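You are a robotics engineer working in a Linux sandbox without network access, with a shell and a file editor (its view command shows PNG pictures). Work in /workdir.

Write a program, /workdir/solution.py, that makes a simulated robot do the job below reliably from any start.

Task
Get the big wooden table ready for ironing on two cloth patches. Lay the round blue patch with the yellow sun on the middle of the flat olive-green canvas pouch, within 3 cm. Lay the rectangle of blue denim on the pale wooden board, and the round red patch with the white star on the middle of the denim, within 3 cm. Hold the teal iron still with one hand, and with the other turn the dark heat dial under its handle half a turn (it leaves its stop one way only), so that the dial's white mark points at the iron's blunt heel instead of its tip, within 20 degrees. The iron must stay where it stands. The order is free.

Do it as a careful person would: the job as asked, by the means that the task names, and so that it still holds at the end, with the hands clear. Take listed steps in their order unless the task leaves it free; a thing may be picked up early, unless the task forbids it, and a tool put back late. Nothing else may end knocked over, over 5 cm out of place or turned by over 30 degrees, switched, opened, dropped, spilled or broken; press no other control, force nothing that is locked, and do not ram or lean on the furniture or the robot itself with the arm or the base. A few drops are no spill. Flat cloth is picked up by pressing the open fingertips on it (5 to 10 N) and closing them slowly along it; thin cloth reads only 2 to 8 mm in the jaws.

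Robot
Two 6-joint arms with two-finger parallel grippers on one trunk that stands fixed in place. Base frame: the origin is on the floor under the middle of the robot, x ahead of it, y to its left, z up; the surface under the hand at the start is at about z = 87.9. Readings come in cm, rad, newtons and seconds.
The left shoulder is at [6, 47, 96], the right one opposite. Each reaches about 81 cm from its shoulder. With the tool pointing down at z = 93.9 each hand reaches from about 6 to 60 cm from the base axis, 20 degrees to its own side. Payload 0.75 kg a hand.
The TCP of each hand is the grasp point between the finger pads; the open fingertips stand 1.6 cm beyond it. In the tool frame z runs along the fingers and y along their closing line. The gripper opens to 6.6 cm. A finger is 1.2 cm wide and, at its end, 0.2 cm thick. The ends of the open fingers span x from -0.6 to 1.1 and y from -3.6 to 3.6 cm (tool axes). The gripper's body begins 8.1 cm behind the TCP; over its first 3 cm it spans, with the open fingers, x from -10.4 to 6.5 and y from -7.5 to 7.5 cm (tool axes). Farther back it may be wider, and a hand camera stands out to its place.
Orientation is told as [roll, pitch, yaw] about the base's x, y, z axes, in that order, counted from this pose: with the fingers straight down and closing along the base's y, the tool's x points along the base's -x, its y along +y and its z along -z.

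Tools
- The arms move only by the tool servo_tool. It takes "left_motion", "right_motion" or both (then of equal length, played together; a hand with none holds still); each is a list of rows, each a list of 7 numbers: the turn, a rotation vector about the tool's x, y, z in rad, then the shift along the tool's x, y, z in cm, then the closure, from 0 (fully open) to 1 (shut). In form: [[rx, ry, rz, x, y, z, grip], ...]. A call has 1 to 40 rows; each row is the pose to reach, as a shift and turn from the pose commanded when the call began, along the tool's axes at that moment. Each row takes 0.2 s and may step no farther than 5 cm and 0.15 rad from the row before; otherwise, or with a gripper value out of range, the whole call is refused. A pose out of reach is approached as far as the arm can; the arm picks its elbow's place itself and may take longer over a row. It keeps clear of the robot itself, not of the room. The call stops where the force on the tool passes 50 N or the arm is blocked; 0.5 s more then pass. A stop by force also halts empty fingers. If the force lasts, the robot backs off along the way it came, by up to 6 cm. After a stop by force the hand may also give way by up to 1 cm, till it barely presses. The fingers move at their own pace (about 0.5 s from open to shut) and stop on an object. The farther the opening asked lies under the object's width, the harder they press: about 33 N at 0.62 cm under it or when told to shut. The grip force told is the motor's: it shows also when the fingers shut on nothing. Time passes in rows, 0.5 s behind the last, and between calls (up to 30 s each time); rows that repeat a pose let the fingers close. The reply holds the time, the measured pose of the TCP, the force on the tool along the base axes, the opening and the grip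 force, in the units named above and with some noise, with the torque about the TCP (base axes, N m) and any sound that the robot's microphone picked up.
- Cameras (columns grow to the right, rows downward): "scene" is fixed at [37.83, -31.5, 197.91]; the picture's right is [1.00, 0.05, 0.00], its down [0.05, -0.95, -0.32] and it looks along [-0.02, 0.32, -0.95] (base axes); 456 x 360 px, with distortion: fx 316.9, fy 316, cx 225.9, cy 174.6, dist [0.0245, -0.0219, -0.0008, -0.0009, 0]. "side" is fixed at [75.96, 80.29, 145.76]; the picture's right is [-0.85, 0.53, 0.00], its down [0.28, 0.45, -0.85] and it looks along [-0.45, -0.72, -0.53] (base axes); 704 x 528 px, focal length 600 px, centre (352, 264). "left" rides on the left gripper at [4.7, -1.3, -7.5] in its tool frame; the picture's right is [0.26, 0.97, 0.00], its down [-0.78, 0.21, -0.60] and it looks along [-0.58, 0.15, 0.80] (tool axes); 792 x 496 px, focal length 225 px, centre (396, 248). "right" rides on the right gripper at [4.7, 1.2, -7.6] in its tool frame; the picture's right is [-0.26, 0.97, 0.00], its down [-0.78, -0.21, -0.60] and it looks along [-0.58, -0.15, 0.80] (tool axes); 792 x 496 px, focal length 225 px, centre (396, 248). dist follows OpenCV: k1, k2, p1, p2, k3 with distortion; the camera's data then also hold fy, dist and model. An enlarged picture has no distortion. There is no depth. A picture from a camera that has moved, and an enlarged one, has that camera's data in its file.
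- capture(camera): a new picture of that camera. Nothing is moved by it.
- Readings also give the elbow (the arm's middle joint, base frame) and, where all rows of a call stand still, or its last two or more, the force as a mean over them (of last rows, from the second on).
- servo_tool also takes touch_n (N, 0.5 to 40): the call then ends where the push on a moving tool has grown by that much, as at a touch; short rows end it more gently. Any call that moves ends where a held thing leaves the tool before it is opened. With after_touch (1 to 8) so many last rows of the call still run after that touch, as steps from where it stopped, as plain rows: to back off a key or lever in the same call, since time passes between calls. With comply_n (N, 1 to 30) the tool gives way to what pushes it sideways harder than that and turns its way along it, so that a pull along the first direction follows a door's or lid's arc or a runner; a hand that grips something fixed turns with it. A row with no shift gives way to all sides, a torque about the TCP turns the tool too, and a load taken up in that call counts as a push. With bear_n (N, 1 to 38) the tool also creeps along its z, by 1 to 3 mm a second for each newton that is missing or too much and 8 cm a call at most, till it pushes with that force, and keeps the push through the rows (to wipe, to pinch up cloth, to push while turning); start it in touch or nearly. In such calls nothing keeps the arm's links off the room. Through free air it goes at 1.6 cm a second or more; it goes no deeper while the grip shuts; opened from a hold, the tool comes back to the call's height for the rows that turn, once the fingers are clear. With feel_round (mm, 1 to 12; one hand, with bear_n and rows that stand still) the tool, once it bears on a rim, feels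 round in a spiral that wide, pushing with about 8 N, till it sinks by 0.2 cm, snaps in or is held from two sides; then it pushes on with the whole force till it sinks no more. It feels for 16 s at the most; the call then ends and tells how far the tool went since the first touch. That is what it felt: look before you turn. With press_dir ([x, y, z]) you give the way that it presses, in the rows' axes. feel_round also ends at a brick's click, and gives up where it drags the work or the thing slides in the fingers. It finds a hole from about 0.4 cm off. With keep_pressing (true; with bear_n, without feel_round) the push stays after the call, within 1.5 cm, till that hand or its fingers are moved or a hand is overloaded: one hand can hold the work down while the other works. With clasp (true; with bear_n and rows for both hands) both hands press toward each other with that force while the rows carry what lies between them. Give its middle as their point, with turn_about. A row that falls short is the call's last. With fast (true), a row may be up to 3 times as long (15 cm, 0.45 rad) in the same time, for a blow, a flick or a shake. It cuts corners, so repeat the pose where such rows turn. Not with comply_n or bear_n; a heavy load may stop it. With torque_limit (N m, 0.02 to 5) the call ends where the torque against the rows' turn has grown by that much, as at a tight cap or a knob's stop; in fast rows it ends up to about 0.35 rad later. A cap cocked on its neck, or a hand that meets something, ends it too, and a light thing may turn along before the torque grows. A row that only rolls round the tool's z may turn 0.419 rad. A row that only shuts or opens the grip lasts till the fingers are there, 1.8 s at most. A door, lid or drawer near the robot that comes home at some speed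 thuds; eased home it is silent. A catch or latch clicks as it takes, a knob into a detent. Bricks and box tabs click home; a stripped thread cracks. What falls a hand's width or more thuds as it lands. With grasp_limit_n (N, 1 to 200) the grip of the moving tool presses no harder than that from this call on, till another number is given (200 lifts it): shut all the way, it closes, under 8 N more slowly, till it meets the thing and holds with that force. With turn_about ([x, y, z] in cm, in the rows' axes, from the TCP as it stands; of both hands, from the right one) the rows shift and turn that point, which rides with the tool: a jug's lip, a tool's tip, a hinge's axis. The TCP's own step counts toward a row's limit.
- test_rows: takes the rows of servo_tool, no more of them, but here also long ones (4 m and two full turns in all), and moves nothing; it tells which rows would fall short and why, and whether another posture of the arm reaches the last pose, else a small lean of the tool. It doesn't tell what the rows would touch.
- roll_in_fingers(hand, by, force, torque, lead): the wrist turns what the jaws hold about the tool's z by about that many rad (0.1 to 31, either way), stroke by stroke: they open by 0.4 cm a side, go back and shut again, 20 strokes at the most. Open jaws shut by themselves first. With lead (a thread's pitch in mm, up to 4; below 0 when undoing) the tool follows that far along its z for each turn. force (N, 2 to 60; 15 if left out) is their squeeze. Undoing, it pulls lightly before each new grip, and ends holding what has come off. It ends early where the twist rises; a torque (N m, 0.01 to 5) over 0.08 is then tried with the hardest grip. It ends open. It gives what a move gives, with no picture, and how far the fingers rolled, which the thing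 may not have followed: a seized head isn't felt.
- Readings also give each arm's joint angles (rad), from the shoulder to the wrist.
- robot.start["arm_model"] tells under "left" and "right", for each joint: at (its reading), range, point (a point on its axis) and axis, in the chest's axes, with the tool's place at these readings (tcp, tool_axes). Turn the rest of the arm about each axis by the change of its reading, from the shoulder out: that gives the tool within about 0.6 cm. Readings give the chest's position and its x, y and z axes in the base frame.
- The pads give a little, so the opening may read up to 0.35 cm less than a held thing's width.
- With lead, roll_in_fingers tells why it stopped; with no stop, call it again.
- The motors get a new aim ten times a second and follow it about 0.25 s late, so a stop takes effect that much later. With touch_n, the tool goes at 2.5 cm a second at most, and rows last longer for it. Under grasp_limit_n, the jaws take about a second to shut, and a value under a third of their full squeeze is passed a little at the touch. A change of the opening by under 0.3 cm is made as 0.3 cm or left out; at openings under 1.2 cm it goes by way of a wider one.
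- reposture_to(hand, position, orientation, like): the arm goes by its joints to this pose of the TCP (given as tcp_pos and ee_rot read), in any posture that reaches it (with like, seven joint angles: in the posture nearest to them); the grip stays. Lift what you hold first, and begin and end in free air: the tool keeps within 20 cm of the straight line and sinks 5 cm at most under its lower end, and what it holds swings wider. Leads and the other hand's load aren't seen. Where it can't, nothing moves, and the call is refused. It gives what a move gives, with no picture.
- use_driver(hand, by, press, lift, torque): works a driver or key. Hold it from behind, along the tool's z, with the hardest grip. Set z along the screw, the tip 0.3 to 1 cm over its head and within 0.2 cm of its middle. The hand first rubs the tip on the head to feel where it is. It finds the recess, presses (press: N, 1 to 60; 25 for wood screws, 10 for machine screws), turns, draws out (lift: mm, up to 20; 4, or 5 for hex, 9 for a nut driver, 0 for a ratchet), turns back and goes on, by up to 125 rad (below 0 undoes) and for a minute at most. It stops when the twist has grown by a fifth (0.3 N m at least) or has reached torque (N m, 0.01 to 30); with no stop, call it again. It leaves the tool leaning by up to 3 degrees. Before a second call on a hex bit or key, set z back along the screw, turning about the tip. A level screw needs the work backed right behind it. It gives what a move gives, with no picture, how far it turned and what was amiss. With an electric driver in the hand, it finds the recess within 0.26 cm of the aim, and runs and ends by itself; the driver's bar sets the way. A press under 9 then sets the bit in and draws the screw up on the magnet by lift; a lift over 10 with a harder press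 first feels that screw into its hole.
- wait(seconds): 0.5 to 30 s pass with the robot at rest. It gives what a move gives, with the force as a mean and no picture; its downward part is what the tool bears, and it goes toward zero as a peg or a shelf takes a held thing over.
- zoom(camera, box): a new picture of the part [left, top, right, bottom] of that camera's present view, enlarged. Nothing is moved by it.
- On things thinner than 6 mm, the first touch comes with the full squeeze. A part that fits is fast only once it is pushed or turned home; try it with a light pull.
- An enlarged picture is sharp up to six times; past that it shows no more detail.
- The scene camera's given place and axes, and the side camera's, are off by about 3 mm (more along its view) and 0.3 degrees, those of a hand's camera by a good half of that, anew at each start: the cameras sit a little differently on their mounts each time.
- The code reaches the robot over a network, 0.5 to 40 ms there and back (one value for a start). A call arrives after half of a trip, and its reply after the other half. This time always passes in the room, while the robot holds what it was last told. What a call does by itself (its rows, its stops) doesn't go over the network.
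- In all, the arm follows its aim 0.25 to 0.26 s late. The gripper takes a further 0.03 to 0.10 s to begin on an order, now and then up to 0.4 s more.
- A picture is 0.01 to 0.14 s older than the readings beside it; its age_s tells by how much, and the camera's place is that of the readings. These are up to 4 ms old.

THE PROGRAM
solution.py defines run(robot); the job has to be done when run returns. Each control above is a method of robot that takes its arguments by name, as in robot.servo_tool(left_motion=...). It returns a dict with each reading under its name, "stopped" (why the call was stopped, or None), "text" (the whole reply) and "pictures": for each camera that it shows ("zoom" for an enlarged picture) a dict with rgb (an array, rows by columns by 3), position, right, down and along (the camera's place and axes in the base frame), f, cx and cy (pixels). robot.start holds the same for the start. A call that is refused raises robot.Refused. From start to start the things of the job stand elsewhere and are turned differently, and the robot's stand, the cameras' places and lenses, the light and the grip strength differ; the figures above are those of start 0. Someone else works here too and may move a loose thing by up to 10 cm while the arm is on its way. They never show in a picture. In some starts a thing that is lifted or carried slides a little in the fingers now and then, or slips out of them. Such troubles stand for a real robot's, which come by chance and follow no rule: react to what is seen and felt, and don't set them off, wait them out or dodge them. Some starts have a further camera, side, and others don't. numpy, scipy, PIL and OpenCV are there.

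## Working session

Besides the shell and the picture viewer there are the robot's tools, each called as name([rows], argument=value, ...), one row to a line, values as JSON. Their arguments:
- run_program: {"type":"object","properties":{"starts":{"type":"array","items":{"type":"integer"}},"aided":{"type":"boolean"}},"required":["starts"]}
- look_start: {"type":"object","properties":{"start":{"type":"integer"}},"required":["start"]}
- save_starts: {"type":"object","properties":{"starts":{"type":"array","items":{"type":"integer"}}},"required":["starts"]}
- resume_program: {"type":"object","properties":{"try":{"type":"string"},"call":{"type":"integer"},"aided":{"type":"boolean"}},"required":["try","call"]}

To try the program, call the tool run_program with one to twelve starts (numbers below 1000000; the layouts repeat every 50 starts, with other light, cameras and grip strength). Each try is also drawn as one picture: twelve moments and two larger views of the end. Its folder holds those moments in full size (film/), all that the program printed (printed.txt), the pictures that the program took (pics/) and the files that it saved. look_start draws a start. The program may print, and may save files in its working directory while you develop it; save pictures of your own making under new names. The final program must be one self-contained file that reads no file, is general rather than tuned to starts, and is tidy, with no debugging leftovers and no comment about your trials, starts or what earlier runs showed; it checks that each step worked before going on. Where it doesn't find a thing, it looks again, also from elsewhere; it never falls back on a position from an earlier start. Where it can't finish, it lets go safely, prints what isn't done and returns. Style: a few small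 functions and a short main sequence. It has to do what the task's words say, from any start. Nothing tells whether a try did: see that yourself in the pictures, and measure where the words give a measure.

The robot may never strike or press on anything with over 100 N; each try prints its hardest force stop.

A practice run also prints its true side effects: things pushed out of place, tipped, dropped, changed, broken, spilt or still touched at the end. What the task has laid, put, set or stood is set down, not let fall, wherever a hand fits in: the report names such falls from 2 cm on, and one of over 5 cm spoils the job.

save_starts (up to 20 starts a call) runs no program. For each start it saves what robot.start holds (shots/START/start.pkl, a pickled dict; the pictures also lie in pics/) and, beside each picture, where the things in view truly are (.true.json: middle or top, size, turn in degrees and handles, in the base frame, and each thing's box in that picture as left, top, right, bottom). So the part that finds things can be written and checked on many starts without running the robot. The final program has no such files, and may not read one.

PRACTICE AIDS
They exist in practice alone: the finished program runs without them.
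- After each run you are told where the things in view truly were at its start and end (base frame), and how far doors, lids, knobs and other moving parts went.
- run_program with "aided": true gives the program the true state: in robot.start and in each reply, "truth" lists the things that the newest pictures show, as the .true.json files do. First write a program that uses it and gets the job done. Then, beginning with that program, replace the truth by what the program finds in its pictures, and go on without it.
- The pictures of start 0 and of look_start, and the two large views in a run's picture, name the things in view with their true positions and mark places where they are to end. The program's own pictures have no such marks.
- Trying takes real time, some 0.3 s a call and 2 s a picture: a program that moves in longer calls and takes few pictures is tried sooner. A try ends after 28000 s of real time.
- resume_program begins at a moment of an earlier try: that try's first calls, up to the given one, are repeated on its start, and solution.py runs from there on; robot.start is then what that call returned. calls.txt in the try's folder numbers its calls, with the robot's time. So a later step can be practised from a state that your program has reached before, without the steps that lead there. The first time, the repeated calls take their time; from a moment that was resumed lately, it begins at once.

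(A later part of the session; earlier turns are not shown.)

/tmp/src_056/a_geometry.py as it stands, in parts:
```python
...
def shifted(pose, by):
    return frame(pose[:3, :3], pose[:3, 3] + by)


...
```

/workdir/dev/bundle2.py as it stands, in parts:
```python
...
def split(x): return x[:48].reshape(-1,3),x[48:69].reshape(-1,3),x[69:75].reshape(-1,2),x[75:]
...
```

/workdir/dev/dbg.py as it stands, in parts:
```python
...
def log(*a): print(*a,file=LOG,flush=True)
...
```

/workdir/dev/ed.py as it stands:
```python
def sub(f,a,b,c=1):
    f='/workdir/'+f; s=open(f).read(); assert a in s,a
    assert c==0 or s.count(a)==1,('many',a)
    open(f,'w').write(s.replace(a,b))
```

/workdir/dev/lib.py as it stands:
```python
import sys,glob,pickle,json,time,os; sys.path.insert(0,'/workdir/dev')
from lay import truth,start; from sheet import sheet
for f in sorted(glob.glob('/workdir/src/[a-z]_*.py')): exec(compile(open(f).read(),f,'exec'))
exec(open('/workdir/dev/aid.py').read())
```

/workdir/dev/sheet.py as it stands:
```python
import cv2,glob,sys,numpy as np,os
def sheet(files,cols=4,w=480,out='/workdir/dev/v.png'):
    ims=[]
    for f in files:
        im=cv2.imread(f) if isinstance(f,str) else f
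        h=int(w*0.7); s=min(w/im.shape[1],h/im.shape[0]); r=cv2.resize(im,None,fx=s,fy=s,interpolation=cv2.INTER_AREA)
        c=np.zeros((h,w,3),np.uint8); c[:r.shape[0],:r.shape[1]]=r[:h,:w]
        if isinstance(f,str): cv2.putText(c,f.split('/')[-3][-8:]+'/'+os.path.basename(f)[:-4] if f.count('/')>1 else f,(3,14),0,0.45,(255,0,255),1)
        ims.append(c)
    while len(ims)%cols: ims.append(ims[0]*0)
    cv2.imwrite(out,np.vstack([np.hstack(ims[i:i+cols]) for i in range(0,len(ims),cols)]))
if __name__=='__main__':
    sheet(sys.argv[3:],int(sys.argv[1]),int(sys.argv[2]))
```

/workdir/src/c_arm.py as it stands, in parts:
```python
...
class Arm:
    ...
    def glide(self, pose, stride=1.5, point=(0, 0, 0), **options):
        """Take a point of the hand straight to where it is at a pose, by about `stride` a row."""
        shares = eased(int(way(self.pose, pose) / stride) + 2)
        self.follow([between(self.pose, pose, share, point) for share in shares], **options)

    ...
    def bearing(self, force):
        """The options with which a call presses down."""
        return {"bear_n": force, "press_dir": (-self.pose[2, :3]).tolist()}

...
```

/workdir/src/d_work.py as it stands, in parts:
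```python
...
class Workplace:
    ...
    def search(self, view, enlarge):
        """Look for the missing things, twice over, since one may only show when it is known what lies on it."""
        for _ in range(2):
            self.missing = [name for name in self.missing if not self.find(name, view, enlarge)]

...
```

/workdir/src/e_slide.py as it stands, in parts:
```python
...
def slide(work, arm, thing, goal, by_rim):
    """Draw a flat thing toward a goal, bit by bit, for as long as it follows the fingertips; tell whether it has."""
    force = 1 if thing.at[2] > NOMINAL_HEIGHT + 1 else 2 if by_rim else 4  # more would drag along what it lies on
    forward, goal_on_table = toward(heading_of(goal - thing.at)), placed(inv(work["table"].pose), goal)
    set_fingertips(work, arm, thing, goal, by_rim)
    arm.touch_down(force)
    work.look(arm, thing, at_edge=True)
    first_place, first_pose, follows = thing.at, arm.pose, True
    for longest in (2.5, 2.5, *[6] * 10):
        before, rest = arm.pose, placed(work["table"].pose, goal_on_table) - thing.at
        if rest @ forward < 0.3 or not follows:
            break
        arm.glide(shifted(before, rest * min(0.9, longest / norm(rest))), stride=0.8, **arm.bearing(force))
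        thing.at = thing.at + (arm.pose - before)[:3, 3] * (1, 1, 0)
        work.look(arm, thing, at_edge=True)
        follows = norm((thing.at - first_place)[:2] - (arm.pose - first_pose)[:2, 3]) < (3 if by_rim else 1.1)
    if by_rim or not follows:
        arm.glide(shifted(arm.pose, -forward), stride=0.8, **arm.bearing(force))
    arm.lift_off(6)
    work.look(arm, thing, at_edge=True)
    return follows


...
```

```bash
cd /workdir; awk '/^[0-9]/{n=$1} n>=222 && n<=386' runs/058_start0/log.txt | grep "look\|SETB\|take_by\|lift_off" | sed -E 's/ \|.*//; s/  +/ /g; s/ patch//' | cut -c1-175
```

```text
 look 78 [0.1 0.1 0.2] [-1.7 1.2 0. ] red m0.86 s0.75 at [33.9 -7.9] -2 d0.1 true [33.8, -7.6, 88.1] yaw 72.0 tilt 0 
 look 79 [-0. -0. -0.1] [0.3 0.1 0.2] red m0.84 s0.73 at [34. -7.9] -2 d0.1 true [33.8, -7.6, 88.1] yaw 72.0 tilt 0 
 look 80 [-0. 0. -0.1] [ 0.2 -0.1 0.1] red m0.88 s0.68 at [34. -7.7] -3 d0.1 true [33.8, -7.6, 88.1] yaw 72.0 tilt 0 
 look 81 [-0. -0. -0.] [ 0.1 0.1 -0. ] red m0.90 s0.67 at [33.2 -7.9] -4 d0.2 true [33.0, -7.7, 88.1] yaw 70.0 tilt 0 
 look 82 [-0.1 -0. -0. ] [ 0.5 -0.4 -0.2] red m0.87 s0.69 at [31.8 -7.8] -4 d0.9 true [31.7, -7.7, 88.1] yaw 71.0 tilt 0 
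238 464.9 r lift_off<slide<slide_over_edge 5 [-0.3 -0.7 -7.8 0.8] [30.74, -6.27, 95.92] F [2.8, 6.6, -5.5] gap 1.5 0.0 
 look 83 [0. 0.2 0.3] [-0.8 0.4 0.1] red m0.84 s1.00 at [31.7 -7.8] -4 d0.1 true [31.6, -7.6, 88.1] yaw 70.0 tilt 0 
 look 84 [0.1 0. 0. ] [-0.1 0. -0.1] red m0.84 s0.91 at [31.6 -7.9] -4 d0.1 true [31.6, -7.6, 88.1] yaw 70.0 tilt 0 
 look 85 [-0. -0.1 -0.2] [ 0.4 0.1 -0.1] red m0.86 s0.72 at [31.6 -7.8] -4 d0.1 true [31.6, -7.6, 88.1] yaw 70.0 tilt 0 
 look 86 [-0.1 -0. -0. ] [ 0.5 -0.6 0. ] red m0.89 s0.67 at [31.7 -7.8] -4 d0.1 true [31.6, -7.6, 88.1] yaw 70.0 tilt 0 
 look 87 [-0.1 -0. -0.1] [ 0.1 -0. -0.1] red m0.88 s0.67 at [30.9 -7.9] -4 d0.3 true [30.8, -7.8, 88.1] yaw 71.0 tilt 0 
 look 88 [-0.1 0.1 0. ] [-0. 0.1 0.1] red m0.85 s0.70 at [29.4 -7.8] -8 d0.6 true [29.4, -7.8, 88.1] yaw 65.0 tilt 1 
 look 89 [-0.1 -0.1 -0. ] [ 0. -0.1 0. ] red m0.79 s0.68 at [28.5 -7.8] -10 d0.3 true [28.5, -7.6, 88.1] yaw 64.0 tilt 2 
255 486.0 r lift_off<slide<slide_over_edge 5 [-0.3 -0.7 -7.7 0.8] [27.15, -5.89, 95.99] F [3.7, 9.3, -1.9] gap 1.5 0.0 
 look 90 [0.1 0.1 0.3] [-0.2 0.2 -0.1] red m0.78 s0.92 at [28.3 -7.7] -10 d0.2 true [28.4, -7.5, 88.1] yaw 64.0 tilt 0 
 look 91 [ 0.1 0.2 -0.1] [-0.4 0.9 -0. ] red m0.81 s0.87 at [28.1 -7.6] -10 d0.2 true [28.4, -7.5, 88.1] yaw 64.0 tilt 0 
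 look 92 [ 0. 0. -0.1] [0.5 0.2 0.2] red m0.79 s0.71 at [28.3 -7.5] -11 d0.2 true [28.4, -7.5, 88.1] yaw 64.0 tilt 0 
 look 93 [-0. -0. -0.1] [ 0.2 -0.2 0.2] red m0.89 s0.68 at [28.3 -7.4] -11 d0.1 true [28.4, -7.5, 88.1] yaw 64.0 tilt 0 
 look 94 [-0.1 -0. -0. ] [ 0.1 -0.1 0.2] red m0.90 s0.66 at [28.4 -7.5] -11 d0.0 true [28.4, -7.5, 88.1] yaw 64.0 tilt 0 
 look 95 [-0. -0. -0.] [ 0.1 -0.1 0. ] red m0.91 s0.68 at [28.3 -7.5] -11 d0.1 true [28.4, -7.5, 88.1] yaw 64.0 tilt 0 
 look 96 [ 0. -0. 0.] [ 0.2 -0.1 -0. ] red m0.93 s0.68 at [28.1 -7.6] -10 d0.1 true [28.1, -7.6, 88.1] yaw 65.0 tilt 0 
272 506.0 r lift_off<slide<slide_over_edge 5 [-0.4 -0.8 -7.7 0.8] [27.81, -7.21, 95.67] F [2.3, 3.3, -6.2] gap 1.5 0.1 
 look 97 [ 0.1 -0. 0.2] [-0.4 0.6 -0.1] red m0.84 s0.88 at [27.7 -7.7] -9 d0.4 true [27.9, -7.7, 88.1] yaw 66.0 tilt 0 
274 507.7 r set_jaws<take_by_faces<carry_over 1 [-0. -0. 0. 0.] [27.84, -7.16, 95.79] F [5.9, 8.7, -1.4] gap 6.6 0.1 
275 515.8 r travel<take_by_faces<carry_over 37 [-1.9 8.9 0.8 0. ] [19.17, -4.82, 95.55] F [1.1, 0.4, 4.0] gap 6.6 0.0 
 look 98 [-0.4 0.3 0. ] [ 2.3 -0.5 1.2] red m1.00 s1.00 at [27.9 -7.8] -9 d0.2 true [27.9, -7.7, 88.1] yaw 66.0 tilt 0 
277 518.8 r glide<settle_at_edge<take_by_faces 9 [0.8 4.7 6.1 0. ] [21.76, -5.47, 88.47] F [-0.7, 2.7, 4.6] gap 6.6 0.1 
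 look 99 [ 0. 0.1 -0.1] [-0.3 -0.3 0.2] red m0.87 s1.00 at [28.1 -7.7] -8 d0.2 true [27.9, -7.7, 88.1] yaw 66.0 tilt 0 
279 521.1 r glide<settle_at_edge<take_by_faces 6 [-0. -3.8 2.9 0. ] [26.09, -6.48, 88.6] F [-0.2, 13.9, -6.7] gap 6.6 0.0 
280 522.6 r glide<settle_at_edge<take_by_faces 5 [-0.3 -3.6 -2.2 0. ] [26.24, -6.55, 92.53] F [-0.1, -0.4, -8.0] gap 6.6 0.1 
281 525.0 r set_jaws<take_by_faces<carry_over 8 [0. 0. 0. 0.8] [26.29, -6.58, 92.7] F [0.2, -1.6, -6.8] gap 1.31 0.0 
282 525.9 r set_jaws<grip<take_by_faces 1 [-0. 0. 0. 1.] [26.29, -6.56, 92.71] F [-0.7, -1.4, -0.5] gap 0.28 33.2 
283 527.4 r glide<take_by_faces<carry_over 5 [-0.1 -4.3 -2.7 1. ] [26.41, -6.7, 97.5] F [0.4, 0.2, -8.9] gap 0.28 33.1 
SETBACK test
 look 106 [ 0.1 -0.2 0.2] [-1.5 -0.1 0.1] red m0.78 s0.77 at [34.8 -8.8] -0 d0.1 true [34.7, -8.7, 88.1] yaw 67.0 tilt 0 
 look 107 [-0. -0. -0.1] [ 0.4 0. -0. ] red m0.80 s0.75 at [34.8 -8.8] -2 d0.1 true [34.7, -8.7, 88.1] yaw 67.0 tilt 0 
 look 108 [ 0. -0.1 -0.1] [ 0.1 0. -0.1] red m0.85 s0.67 at [34.8 -8.8] -5 d0.0 true [34.7, -8.7, 88.1] yaw 67.0 tilt 0 
 look 109 [-0. 0. -0.] [ 0.1 0. -0. ] red m0.82 s0.66 at [34.2 -8.9] -7 d0.5 true [34.1, -8.8, 88.1] yaw 66.0 tilt 0 
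 look 110 [-0.1 -0. 0. ] [-0.4 -0.1 -0. ] red m0.79 s0.69 at [32.7 -9. ] -10 d0.8 true [32.7, -8.8, 88.1] yaw 63.0 tilt 1 
316 593.9 r lift_off<slide<slide_over_edge 5 [-0.1 -0.6 -7.8 0.8] [31.71, -7.76, 95.69] F [0.3, 1.6, -8.1] gap 1.54 0.0 
 look 111 [-0. 0. 0.3] [-0.1 0. 0. ] red m0.84 s1.00 at [32.7 -9. ] -11 d0.1 true [32.7, -8.8, 88.1] yaw 62.0 tilt 0 
 look 112 [-0. -0. -0.2] [ 0. -0.3 -0.2] red m0.71 s0.76 at [32.5 -9.2] -11 d0.2 true [32.7, -8.8, 88.1] yaw 62.0 tilt 0 
 look 113 [-0. 0. -0.1] [ 0.2 -0.1 -0. ] red m0.98 s0.62 at [32.5 -9.2] -12 d0.1 true [32.7, -8.8, 88.1] yaw 62.0 tilt 0 
 look 114 [-0. -0. -0.1] [ 0.2 0.1 -0. ] red m0.98 s0.64 at [32.5 -9.2] -12 d0.0 true [32.7, -8.8, 88.1] yaw 62.0 tilt 0 
 look 115 [ 0. -0.1 0. ] [-0.1 0.1 -0.1] red m1.00 s0.54 at [32.4 -9.2] -12 d0.9 true [32.7, -8.8, 88.1] yaw 62.0 tilt 0 
 look 116 [ 0. -0.1 0. ] [ 0.2 -0.4 -0. ] red m1.00 s0.50 at [30.4 -9.4] -12 d0.6 true [30.6, -9.0, 88.1] yaw 69.0 tilt 0 
 look 117 [ 0. -0.1 0. ] [-0.2 0.1 -0. ] red m0.49 s0.51 at [28.1 -8.8] -12 d0.1 true [28.3, -8.4, 88.1] yaw 69.0 tilt 0 
 look 118 [-0.1 -0. -0.2] [-0.1 -0.2 0. ] red m0.85 s0.28 at [27.9 -8.7] -11 d0.1 true [28.0, -8.2, 88.1] yaw 69.0 tilt 0 
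337 627.4 r lift_off<slide<slide_over_edge 5 [ 0.5 -0.4 -7.8 0.5] [30.78, -7.34, 95.88] F [3.0, 5.0, -3.7] gap 3.43 0.1 
 look 119 [-0. 0.1 0.2] [-0. 0.2 0.1] red m0.85 s0.55 at [26.5 -8.3] -11 d1.4 true [27.0, -7.6, 88.1] yaw 72.0 tilt 0 
339 629.9 r set_jaws<take_by_faces<carry_over 1 [ 0. -0. -0. 0.] [30.79, -7.32, 95.95] F [4.2, 7.6, -3.5] gap 6.6 0.0 
340 638.7 r travel<take_by_faces<carry_over 40 [-9.3 3.3 -1.4 0. ] [21.2, -9.37, 96.42] F [0.1, 13.7, -1.9] gap 6.6 0.1 
341 642.9 r travel<take_by_faces<carry_over 18 [-2.1 3.4 -0.3 0. ] [18.28, -8.73, 94.95] F [1.2, -2.6, 4.0] gap 6.6 0.0 
 look 120 [ 0.5 -0.1 0.9] [0.6 3.5 0.5] red m0.97 s1.00 at [27.4 -7.6] -11 d1.1 true [27.0, -7.6, 88.1] yaw 72.0 tilt 0 
343 645.8 r glide<settle_at_edge<take_by_faces 9 [-1.2 4.3 6. 0. ] [20.63, -7.0, 87.95] F [-1.1, -9.9, 4.3] gap 6.6 0.0 
 look 121 [-0. -0.1 -0.6] [-0.8 -1.9 0.3] red m0.74 s1.00 at [28. -7.5] -11 d0.7 true [27.0, -7.6, 88.1] yaw 72.0 tilt 0 
SETBACK the red has been moved at the table's edge
359 672.3 r set_jaws<take_by_faces<carry_over 1 [ 0. 0. -0. 0.] [21.46, -65.17, 114.24] F [-3.0, 4.3, -3.1] gap 6.6 0.0 
360 681.1 r travel<take_by_faces<carry_over 40 [20.9 39.9 11.8 0. ] [37.77, -24.27, 100.54] F [-8.2, -10.7, -1.0] gap 6.6 0.0 
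361 686.0 r travel<take_by_faces<carry_over 22 [ 6. 23.7 -13.9 0. ] [18.7, -4.86, 94.42] F [1.9, -11.7, 1.7] gap 6.6 0.0 
 look 128 [-0.4 -0.1 -0.3] [ 0.6 -0.7 -0.7] red m1.00 s1.00 at [27.1 -8.1] -10 d0.4 true [27.0, -7.6, 88.1] yaw 72.0 tilt 0 
363 688.7 r glide<settle_at_edge<take_by_faces 8 [0.1 3.9 5.5 0. ] [20.94, -5.04, 88.47] F [-0.7, 2.6, 4.8] gap 6.6 0.1 
 look 129 [-0.1 -0. -0.1] [-0.3 -0.1 0.4] red m0.87 s1.00 at [27.2 -8. ] -11 d0.2 true [27.0, -7.6, 88.1] yaw 72.0 tilt 0 
365 691.3 r glide<settle_at_edge<take_by_faces 7 [-0.4 -4.2 3.6 0. ] [26.13, -6.43, 88.63] F [-0.3, 13.0, -6.2] gap 6.6 0.1 
366 692.8 r glide<settle_at_edge<take_by_faces 5 [-0.3 -3.1 -2. 0. ] [26.28, -6.4, 92.04] F [0.3, -0.3, -8.2] gap 6.6 0.1 
370 697.9 r set_jaws<take_by_faces<carry_over 8 [-0. 0. 0. 0.8] [26.12, -6.2, 92.27] F [0.9, -2.5, -6.1] gap 1.31 0.1 
371 698.8 r set_jaws<grip<take_by_faces 1 [ 0. -0. -0. 1.] [26.12, -6.2, 92.27] F [0.0, -2.4, 0.3] gap 0.23 33.0 
372 700.3 r glide<take_by_faces<carry_over 5 [-0. -4.3 -2.7 1. ] [26.11, -6.56, 97.04] F [0.8, 0.4, -8.2] gap 0.23 33.0 
 look 130 [-0. 0.3 -0.1] [-0.4 -0.1 -0.1] denim m0.93 s0.63 at [ 46.5 -24.3] 91 d0.1 true [46.4, -24.2, 90.1] yaw -179.0 tilt 0 
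```

```bash
cd /workdir; awk '/^[0-9]/{n=$1} n>=326 && n<=338' runs/058_start0/log.txt | sed -E 's/ \|.*//; s/  +/ /g; s/ patch//' | cut -c1-175; python3 dev/sheet.py 3 520 runs/058_start0/fit11[4-9].jpg
```

```text
326 611.4 r touch_down<slide<slide_over_edge 10 [-0. 0. -0. 0.5] [37.21, -9.18, 89.54] F [-0.8, -1.2, 6.1] gap 3.45 0.9 
 look 114 [-0. -0. -0.1] [ 0.2 0.1 -0. ] red m0.98 s0.64 at [32.5 -9.2] -12 d0.0 true [32.7, -8.8, 88.1] yaw 62.0 tilt 0 
328 614.4 r glide<slide<slide_over_edge 5 [-2.7 -0.2 -0.1 0.5] [36.22, -9.33, 89.56] F [21.1, 12.4, 8.4] gap 3.4 0.0 
 err [ 1.5 -0.4 0. ] [-21 7 -13 -21 -9 -11]
 look 115 [ 0. -0.1 0. ] [-0.1 0.1 -0.1] red m1.00 s0.54 at [32.4 -9.2] -12 d0.9 true [32.7, -8.8, 88.1] yaw 62.0 tilt 0 
330 617.3 r glide<slide<slide_over_edge 5 [-2.5 -0. -0.1 0.5] [33.7, -9.1, 89.55] F [17.8, 11.5, 6.8] gap 3.43 0.0 
 err [ 0. -0.1 0.1] [-1 0 -1 -1 6 1]
 look 116 [ 0. -0.1 0. ] [ 0.2 -0.4 -0. ] red m1.00 s0.50 at [30.4 -9.4] -12 d0.6 true [30.6, -9.0, 88.1] yaw 69.0 tilt 0 
332 620.3 r glide<slide<slide_over_edge 5 [-2.5 -0.4 -0.1 0.5] [31.4, -8.49, 89.52] F [17.5, 8.9, 7.4] gap 3.45 1.0 
 err [ 0.1 -0.1 -0. ] [-1 2 -4 -3 5 0]
 look 117 [ 0. -0.1 0. ] [-0.2 0.1 -0. ] red m0.49 s0.51 at [28.1 -8.8] -12 d0.1 true [28.3, -8.4, 88.1] yaw 69.0 tilt 0 
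334 623.0 r glide<slide<slide_over_edge 2 [-0.4 -0.2 -0. 0.5] [31.17, -8.35, 89.54] F [16.1, 5.6, 7.3] gap 3.43 0.0 
 err [ 0.1 -0.1 -0.1] [-1 0 1 0 0 12]
 look 118 [-0.1 -0. -0.2] [-0.1 -0.2 0. ] red m0.85 s0.28 at [27.9 -8.7] -11 d0.1 true [28.0, -8.2, 88.1] yaw 69.0 tilt 0 
336 625.9 r glide<slide<slide_over_edge 3 [ 1.3 -0.2 -0.4 0.5] [30.44, -7.6, 89.62] F [-8.6, -13.2, -1.1] gap 3.43 0.1 
 err [-1.7 0.8 0. ] [31 -8 11 21 -4 -3]
337 627.4 r lift_off<slide<slide_over_edge 5 [ 0.5 -0.4 -7.8 0.5] [30.78, -7.34, 95.88] F [3.0, 5.0, -3.7] gap 3.43 0.1 
 err [ 0.1 -0.1 0.2] [-5 -4 0 3 3 -3]
 look 119 [-0. 0.1 0.2] [-0. 0.2 0.1] red m0.85 s0.55 at [26.5 -8.3] -11 d1.4 true [27.0, -7.6, 88.1] yaw 72.0 tilt 0 
```

View /workdir/dev/v.png

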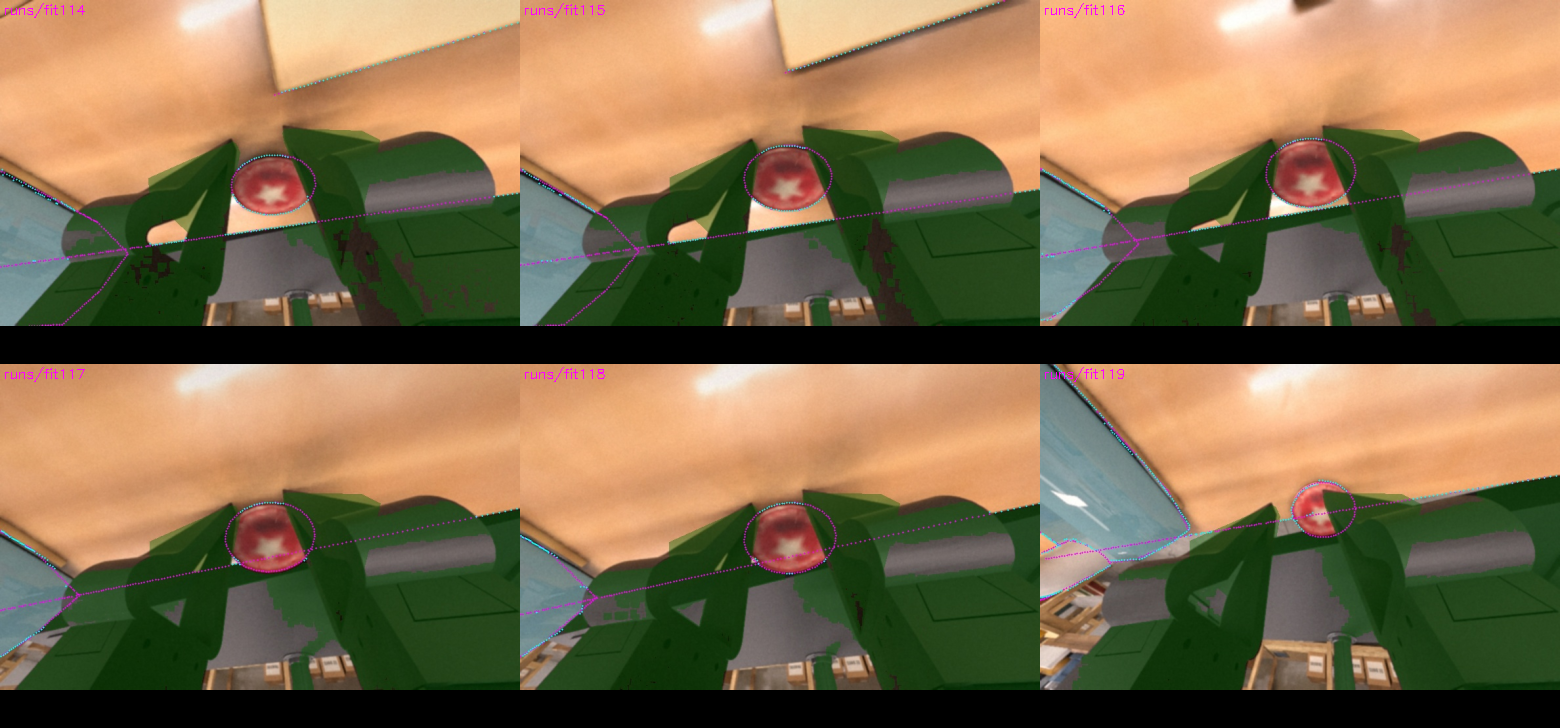

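```bash
cd /workdir/dev; cat t21.py; cat > t22.py <<'E'
import re,glob,sys,numpy as np
for r in sys.argv[1:]:
  for f in sorted(glob.glob(f'/workdir/runs/{r}_*/log.txt')):
    lag=np.zeros(2); last=None; who=''; out=[]; pend=None; back=False; L=[]
    for l in open(f):
        if re.match(r'\d',l):
            who=l.split()[3]
            if who.startswith('touch_down<slide'): lag=np.zeros(2); gap=float(l.split('gap')[1].split()[0])
            if who.startswith('lift_off<slide'): pend=(lagl.copy(),last,back)
            back=who.startswith('glide<slide')
        elif 'err' in l and who.startswith('glide<slide'): lag+=np.array(l.split('[')[1].split(']')[0].split(),float)[:2]
        elif 'look' in l and 'true [' in l:
            t=np.array(eval(l.split('true ')[1].split(' yaw')[0]))[:2]; lagl=lag.copy(); back=False
            if pend: out.append(f"{re.search('(blue|red|denim)',l)[1][0]}{'R' if gap>2 else ''}{'b' if pend[2] else ''} {np.hypot(*pend[0]):.1f}>{(t-pend[1])[0]:.1f}"); pend=None
            last=t
    print(f.split('/')[-2],' | '.join(out))
E
python3 t22.py 051 052 056 057 058
```

```text
# insets in the looks round the scoop, stored table against fitted table, and the force at the end of the way in
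from rp import *
import lib,rp
def one2(run):
    L=open(f'/workdir/runs/{run}/log.txt').read().split('\n'); S={d[0]:(f,k,d) for f,(k,d) in seq(run)}; out=[]
    calls=[(int(l.split()[0]),l,i) for i,l in enumerate(L) if re.match(r'\d+ ',l)]
    for n,(c,l,i) in enumerate(calls):
        if 'set_jaws<take_by_faces' in l and 'lift_off' in calls[n-1][1]:
            ks=[k for k in sorted(S) if k>=c-1][:3]; s=run[:3]+run[9:]+' '
            for k in ks:
                f,_,(c_,p0,T,pl,p,TR)=S[k]; side=f.split('_')[-1][:-4]
                class R: start=None
                a=A(R,side); v=View(load(f)); a.raw=v.pose@inv(mount(side)); a.q=Arm(R,side).inverse(a.raw); a.reading={side+'_finger_gap':gap(run,side,k)}
                v=v.without(a.blinkers()); v.pose=p
                T=[(Table if t[0]=='table' else Thing)(*t) for t in T]; T0=copy.deepcopy(T)
                fit(v,T,(20,12,7,4,4),pl); j=[t.name for t in T].index('table')
                s+=f'{T[0].name[:3]} {-T0[j].beyond_rim(T[0].at):.1f}/{-T[j].beyond_rim(T[0].at):.1f} '
            m=[q for q in calls if q[0]>ks[-1]][:4]
            for c_,l_,i_ in m:
                if 'settle' in l_: s+=' | '+re.search(r'faces (\d+)',l_)[1]+' '+re.search(r'F (\[.*?\])',l_)[1].replace(' ','')+' '+L[i_+1].split('[')[1].split()[0]
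            out.append(s)
    return out
if __name__=='__main__':
    R=[os.path.basename(d) for a in sys.argv[1:] for d in sorted(glob.glob(f'/workdir/runs/{a}*'))]
    for o in Pool(2).map(one2,R,1): print(*o,sep='\n')
051_start12 d 0.6>-0.3 | r 0.5>-0.2
051_start13 db 0.8>0.0 | dRb 0.5>0.0 | r 0.5>-0.2
051_start14 d 0.3>-0.1 | r 0.6>-0.3
051_start15 d 0.7>-0.2 | r 0.6>-0.2
051_start17 d 0.7>-0.2 | r 0.7>-0.2
051_start18 d 0.6>-0.4 | r 0.9>-0.3
051_start19 d 0.5>-0.2 | r 0.6>-0.4
051_start20 d 0.5>-0.2 | r 0.7>-0.2
051_start21 d 0.4>-0.2 | r 0.5>-0.3
051_start22 d 0.5>-0.2 | rb 1.5>0.0
051_start23 db 0.6>-0.1 | dRb 0.2>-0.1 | rb 0.7>0.0 | rRb 0.6>-0.2
051_start25 d 0.3>-0.2 | r 0.5>-0.2
052_start0 d 0.3>-0.2 | rb 1.8>-0.1 | rb 1.8>-0.1 | r 1.5>-0.5
052_start13 db 0.9>0.0 | dRb 0.9>-0.1 | r 0.6>-0.2
052_start18 d 0.7>-0.3 | r 0.8>-0.3
052_start19 d 0.4>-0.3 | r 0.6>-0.3
052_start24 d 0.9>-0.2 | r 0.5>-0.2
052_start25 d 0.4>-0.2 | rb 0.6>0.1 | r 0.7>-0.1
052_start26 d 0.7>-0.2 | r 0.5>-0.1
052_start28 d 0.7>-0.4 | rb 1.6>0.1
052_start3 d 0.8>-0.4 | rb 1.3>0.0 | r 0.9>-0.1
052_start57 d 0.8>-0.3 | r 0.4>-0.3
052_start71 d 0.5>-0.3 | r 0.9>-0.3
052_start73 d 0.5>-0.2 | rb 0.8>0.0 | rRb 0.7>-0.1
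056_start0 b 1.4>-0.3
056_start11 b 0.1>0.0
056_start14 b 0.5>-0.3
056_start19 b 0.7>-0.2
056_start22 b 1.3>-0.2
056_start25 b 0.6>-0.2
056_start27 b 0.7>-0.4
056_start3 b 0.9>-0.3
057_start0 bb 1.1>-0.1 | b 0.8>-0.2 | b 1.5>-0.3 | d 0.9>-0.2
057_start26 b 0.6>-0.1 | b 0.5>-0.1 | d 0.8>-0.3 | d 1.0>-0.3 | r 0.3>-0.2 | r 0.6>-0.2
057_start71 b 0.6>-0.2 | b 0.6>-0.3 | d 0.7>-0.3 | r 0.7>-0.3 | r 0.5>-0.3
057_start9 b 0.5>-0.2 | b 0.4>-0.2 | db 1.6>0.0 | db 1.1>-0.3 | db 1.6>-0.2 | d 1.3>-0.4 | r 0.6>-0.4
058_start0 bb 1.2>-0.1 | b 1.1>-0.4 | b 1.2>-0.4 | d 0.9>-0.1 | d 0.7>-0.2 | rb 1.8>-0.1 | rb 2.0>-0.1 | r 1.0>-0.2 | rb 1.7>0.0 | rRb 1.8>-1.0
058_start20 b 0.2>-0.1 | b 0.4>0.0 | d 0.5>-0.1 | d 0.5>-0.3 | r 0.6>-0.2 | r 0.6>-0.2
058_start3 b 0.7>-0.2 | b 0.8>-0.2 | d 0.7>-0.3 | d 0.9>-0.3 | rb 1.3>0.0 | rb 1.3>-0.2 | rb 1.1>0.1 | r 0.9>-0.3
058_start64 b 0.6>-0.3 | b 0.6>-0.2 | db 0.2>0.6 | dRb 0.9>0.0 | d 0.8>-0.3 | r 0.5>-0.2 | r 0.5>-0.2
```

```bash
cd /workdir; python3 - <<'E'
import sys,re; sys.path.insert(0,'dev')
from ed import sub
F='src/e_slide.py'
sub(F,'''    first_place, first_pose, follows = thing.at, arm.pose, True
''','''    first_place, first_pose, follows, lag = thing.at, arm.pose, True, 0
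''')
sub(F,'''        arm.glide(shifted(before, rest * min(0.9, longest / norm(rest))), stride=0.8, **arm.bearing(force))
        thing.at = thing.at + (arm.pose - before)[:3, 3] * (1, 1, 0)
''','''        step = rest * min(0.9, longest / norm(rest))
        arm.glide(shifted(before, step), stride=0.8, **arm.bearing(force))
        gone = (arm.pose - before)[:3, 3] * (1, 1, 0)
        thing.at, lag = thing.at + gone, lag + step - gone
''')
sub(F,'''    if by_rim or not follows:
        arm.glide(shifted(arm.pose, -forward), stride=0.8, **arm.bearing(force))
''','''    if by_rim or not follows:  # the soft joints would spring forward as the fingers come free
        arm.glide(shifted(arm.pose, -lag - 0.4 * forward), stride=0.8, **arm.bearing(force))
''')
E
dev/mk m6
```

```text
1334 solution.py
```

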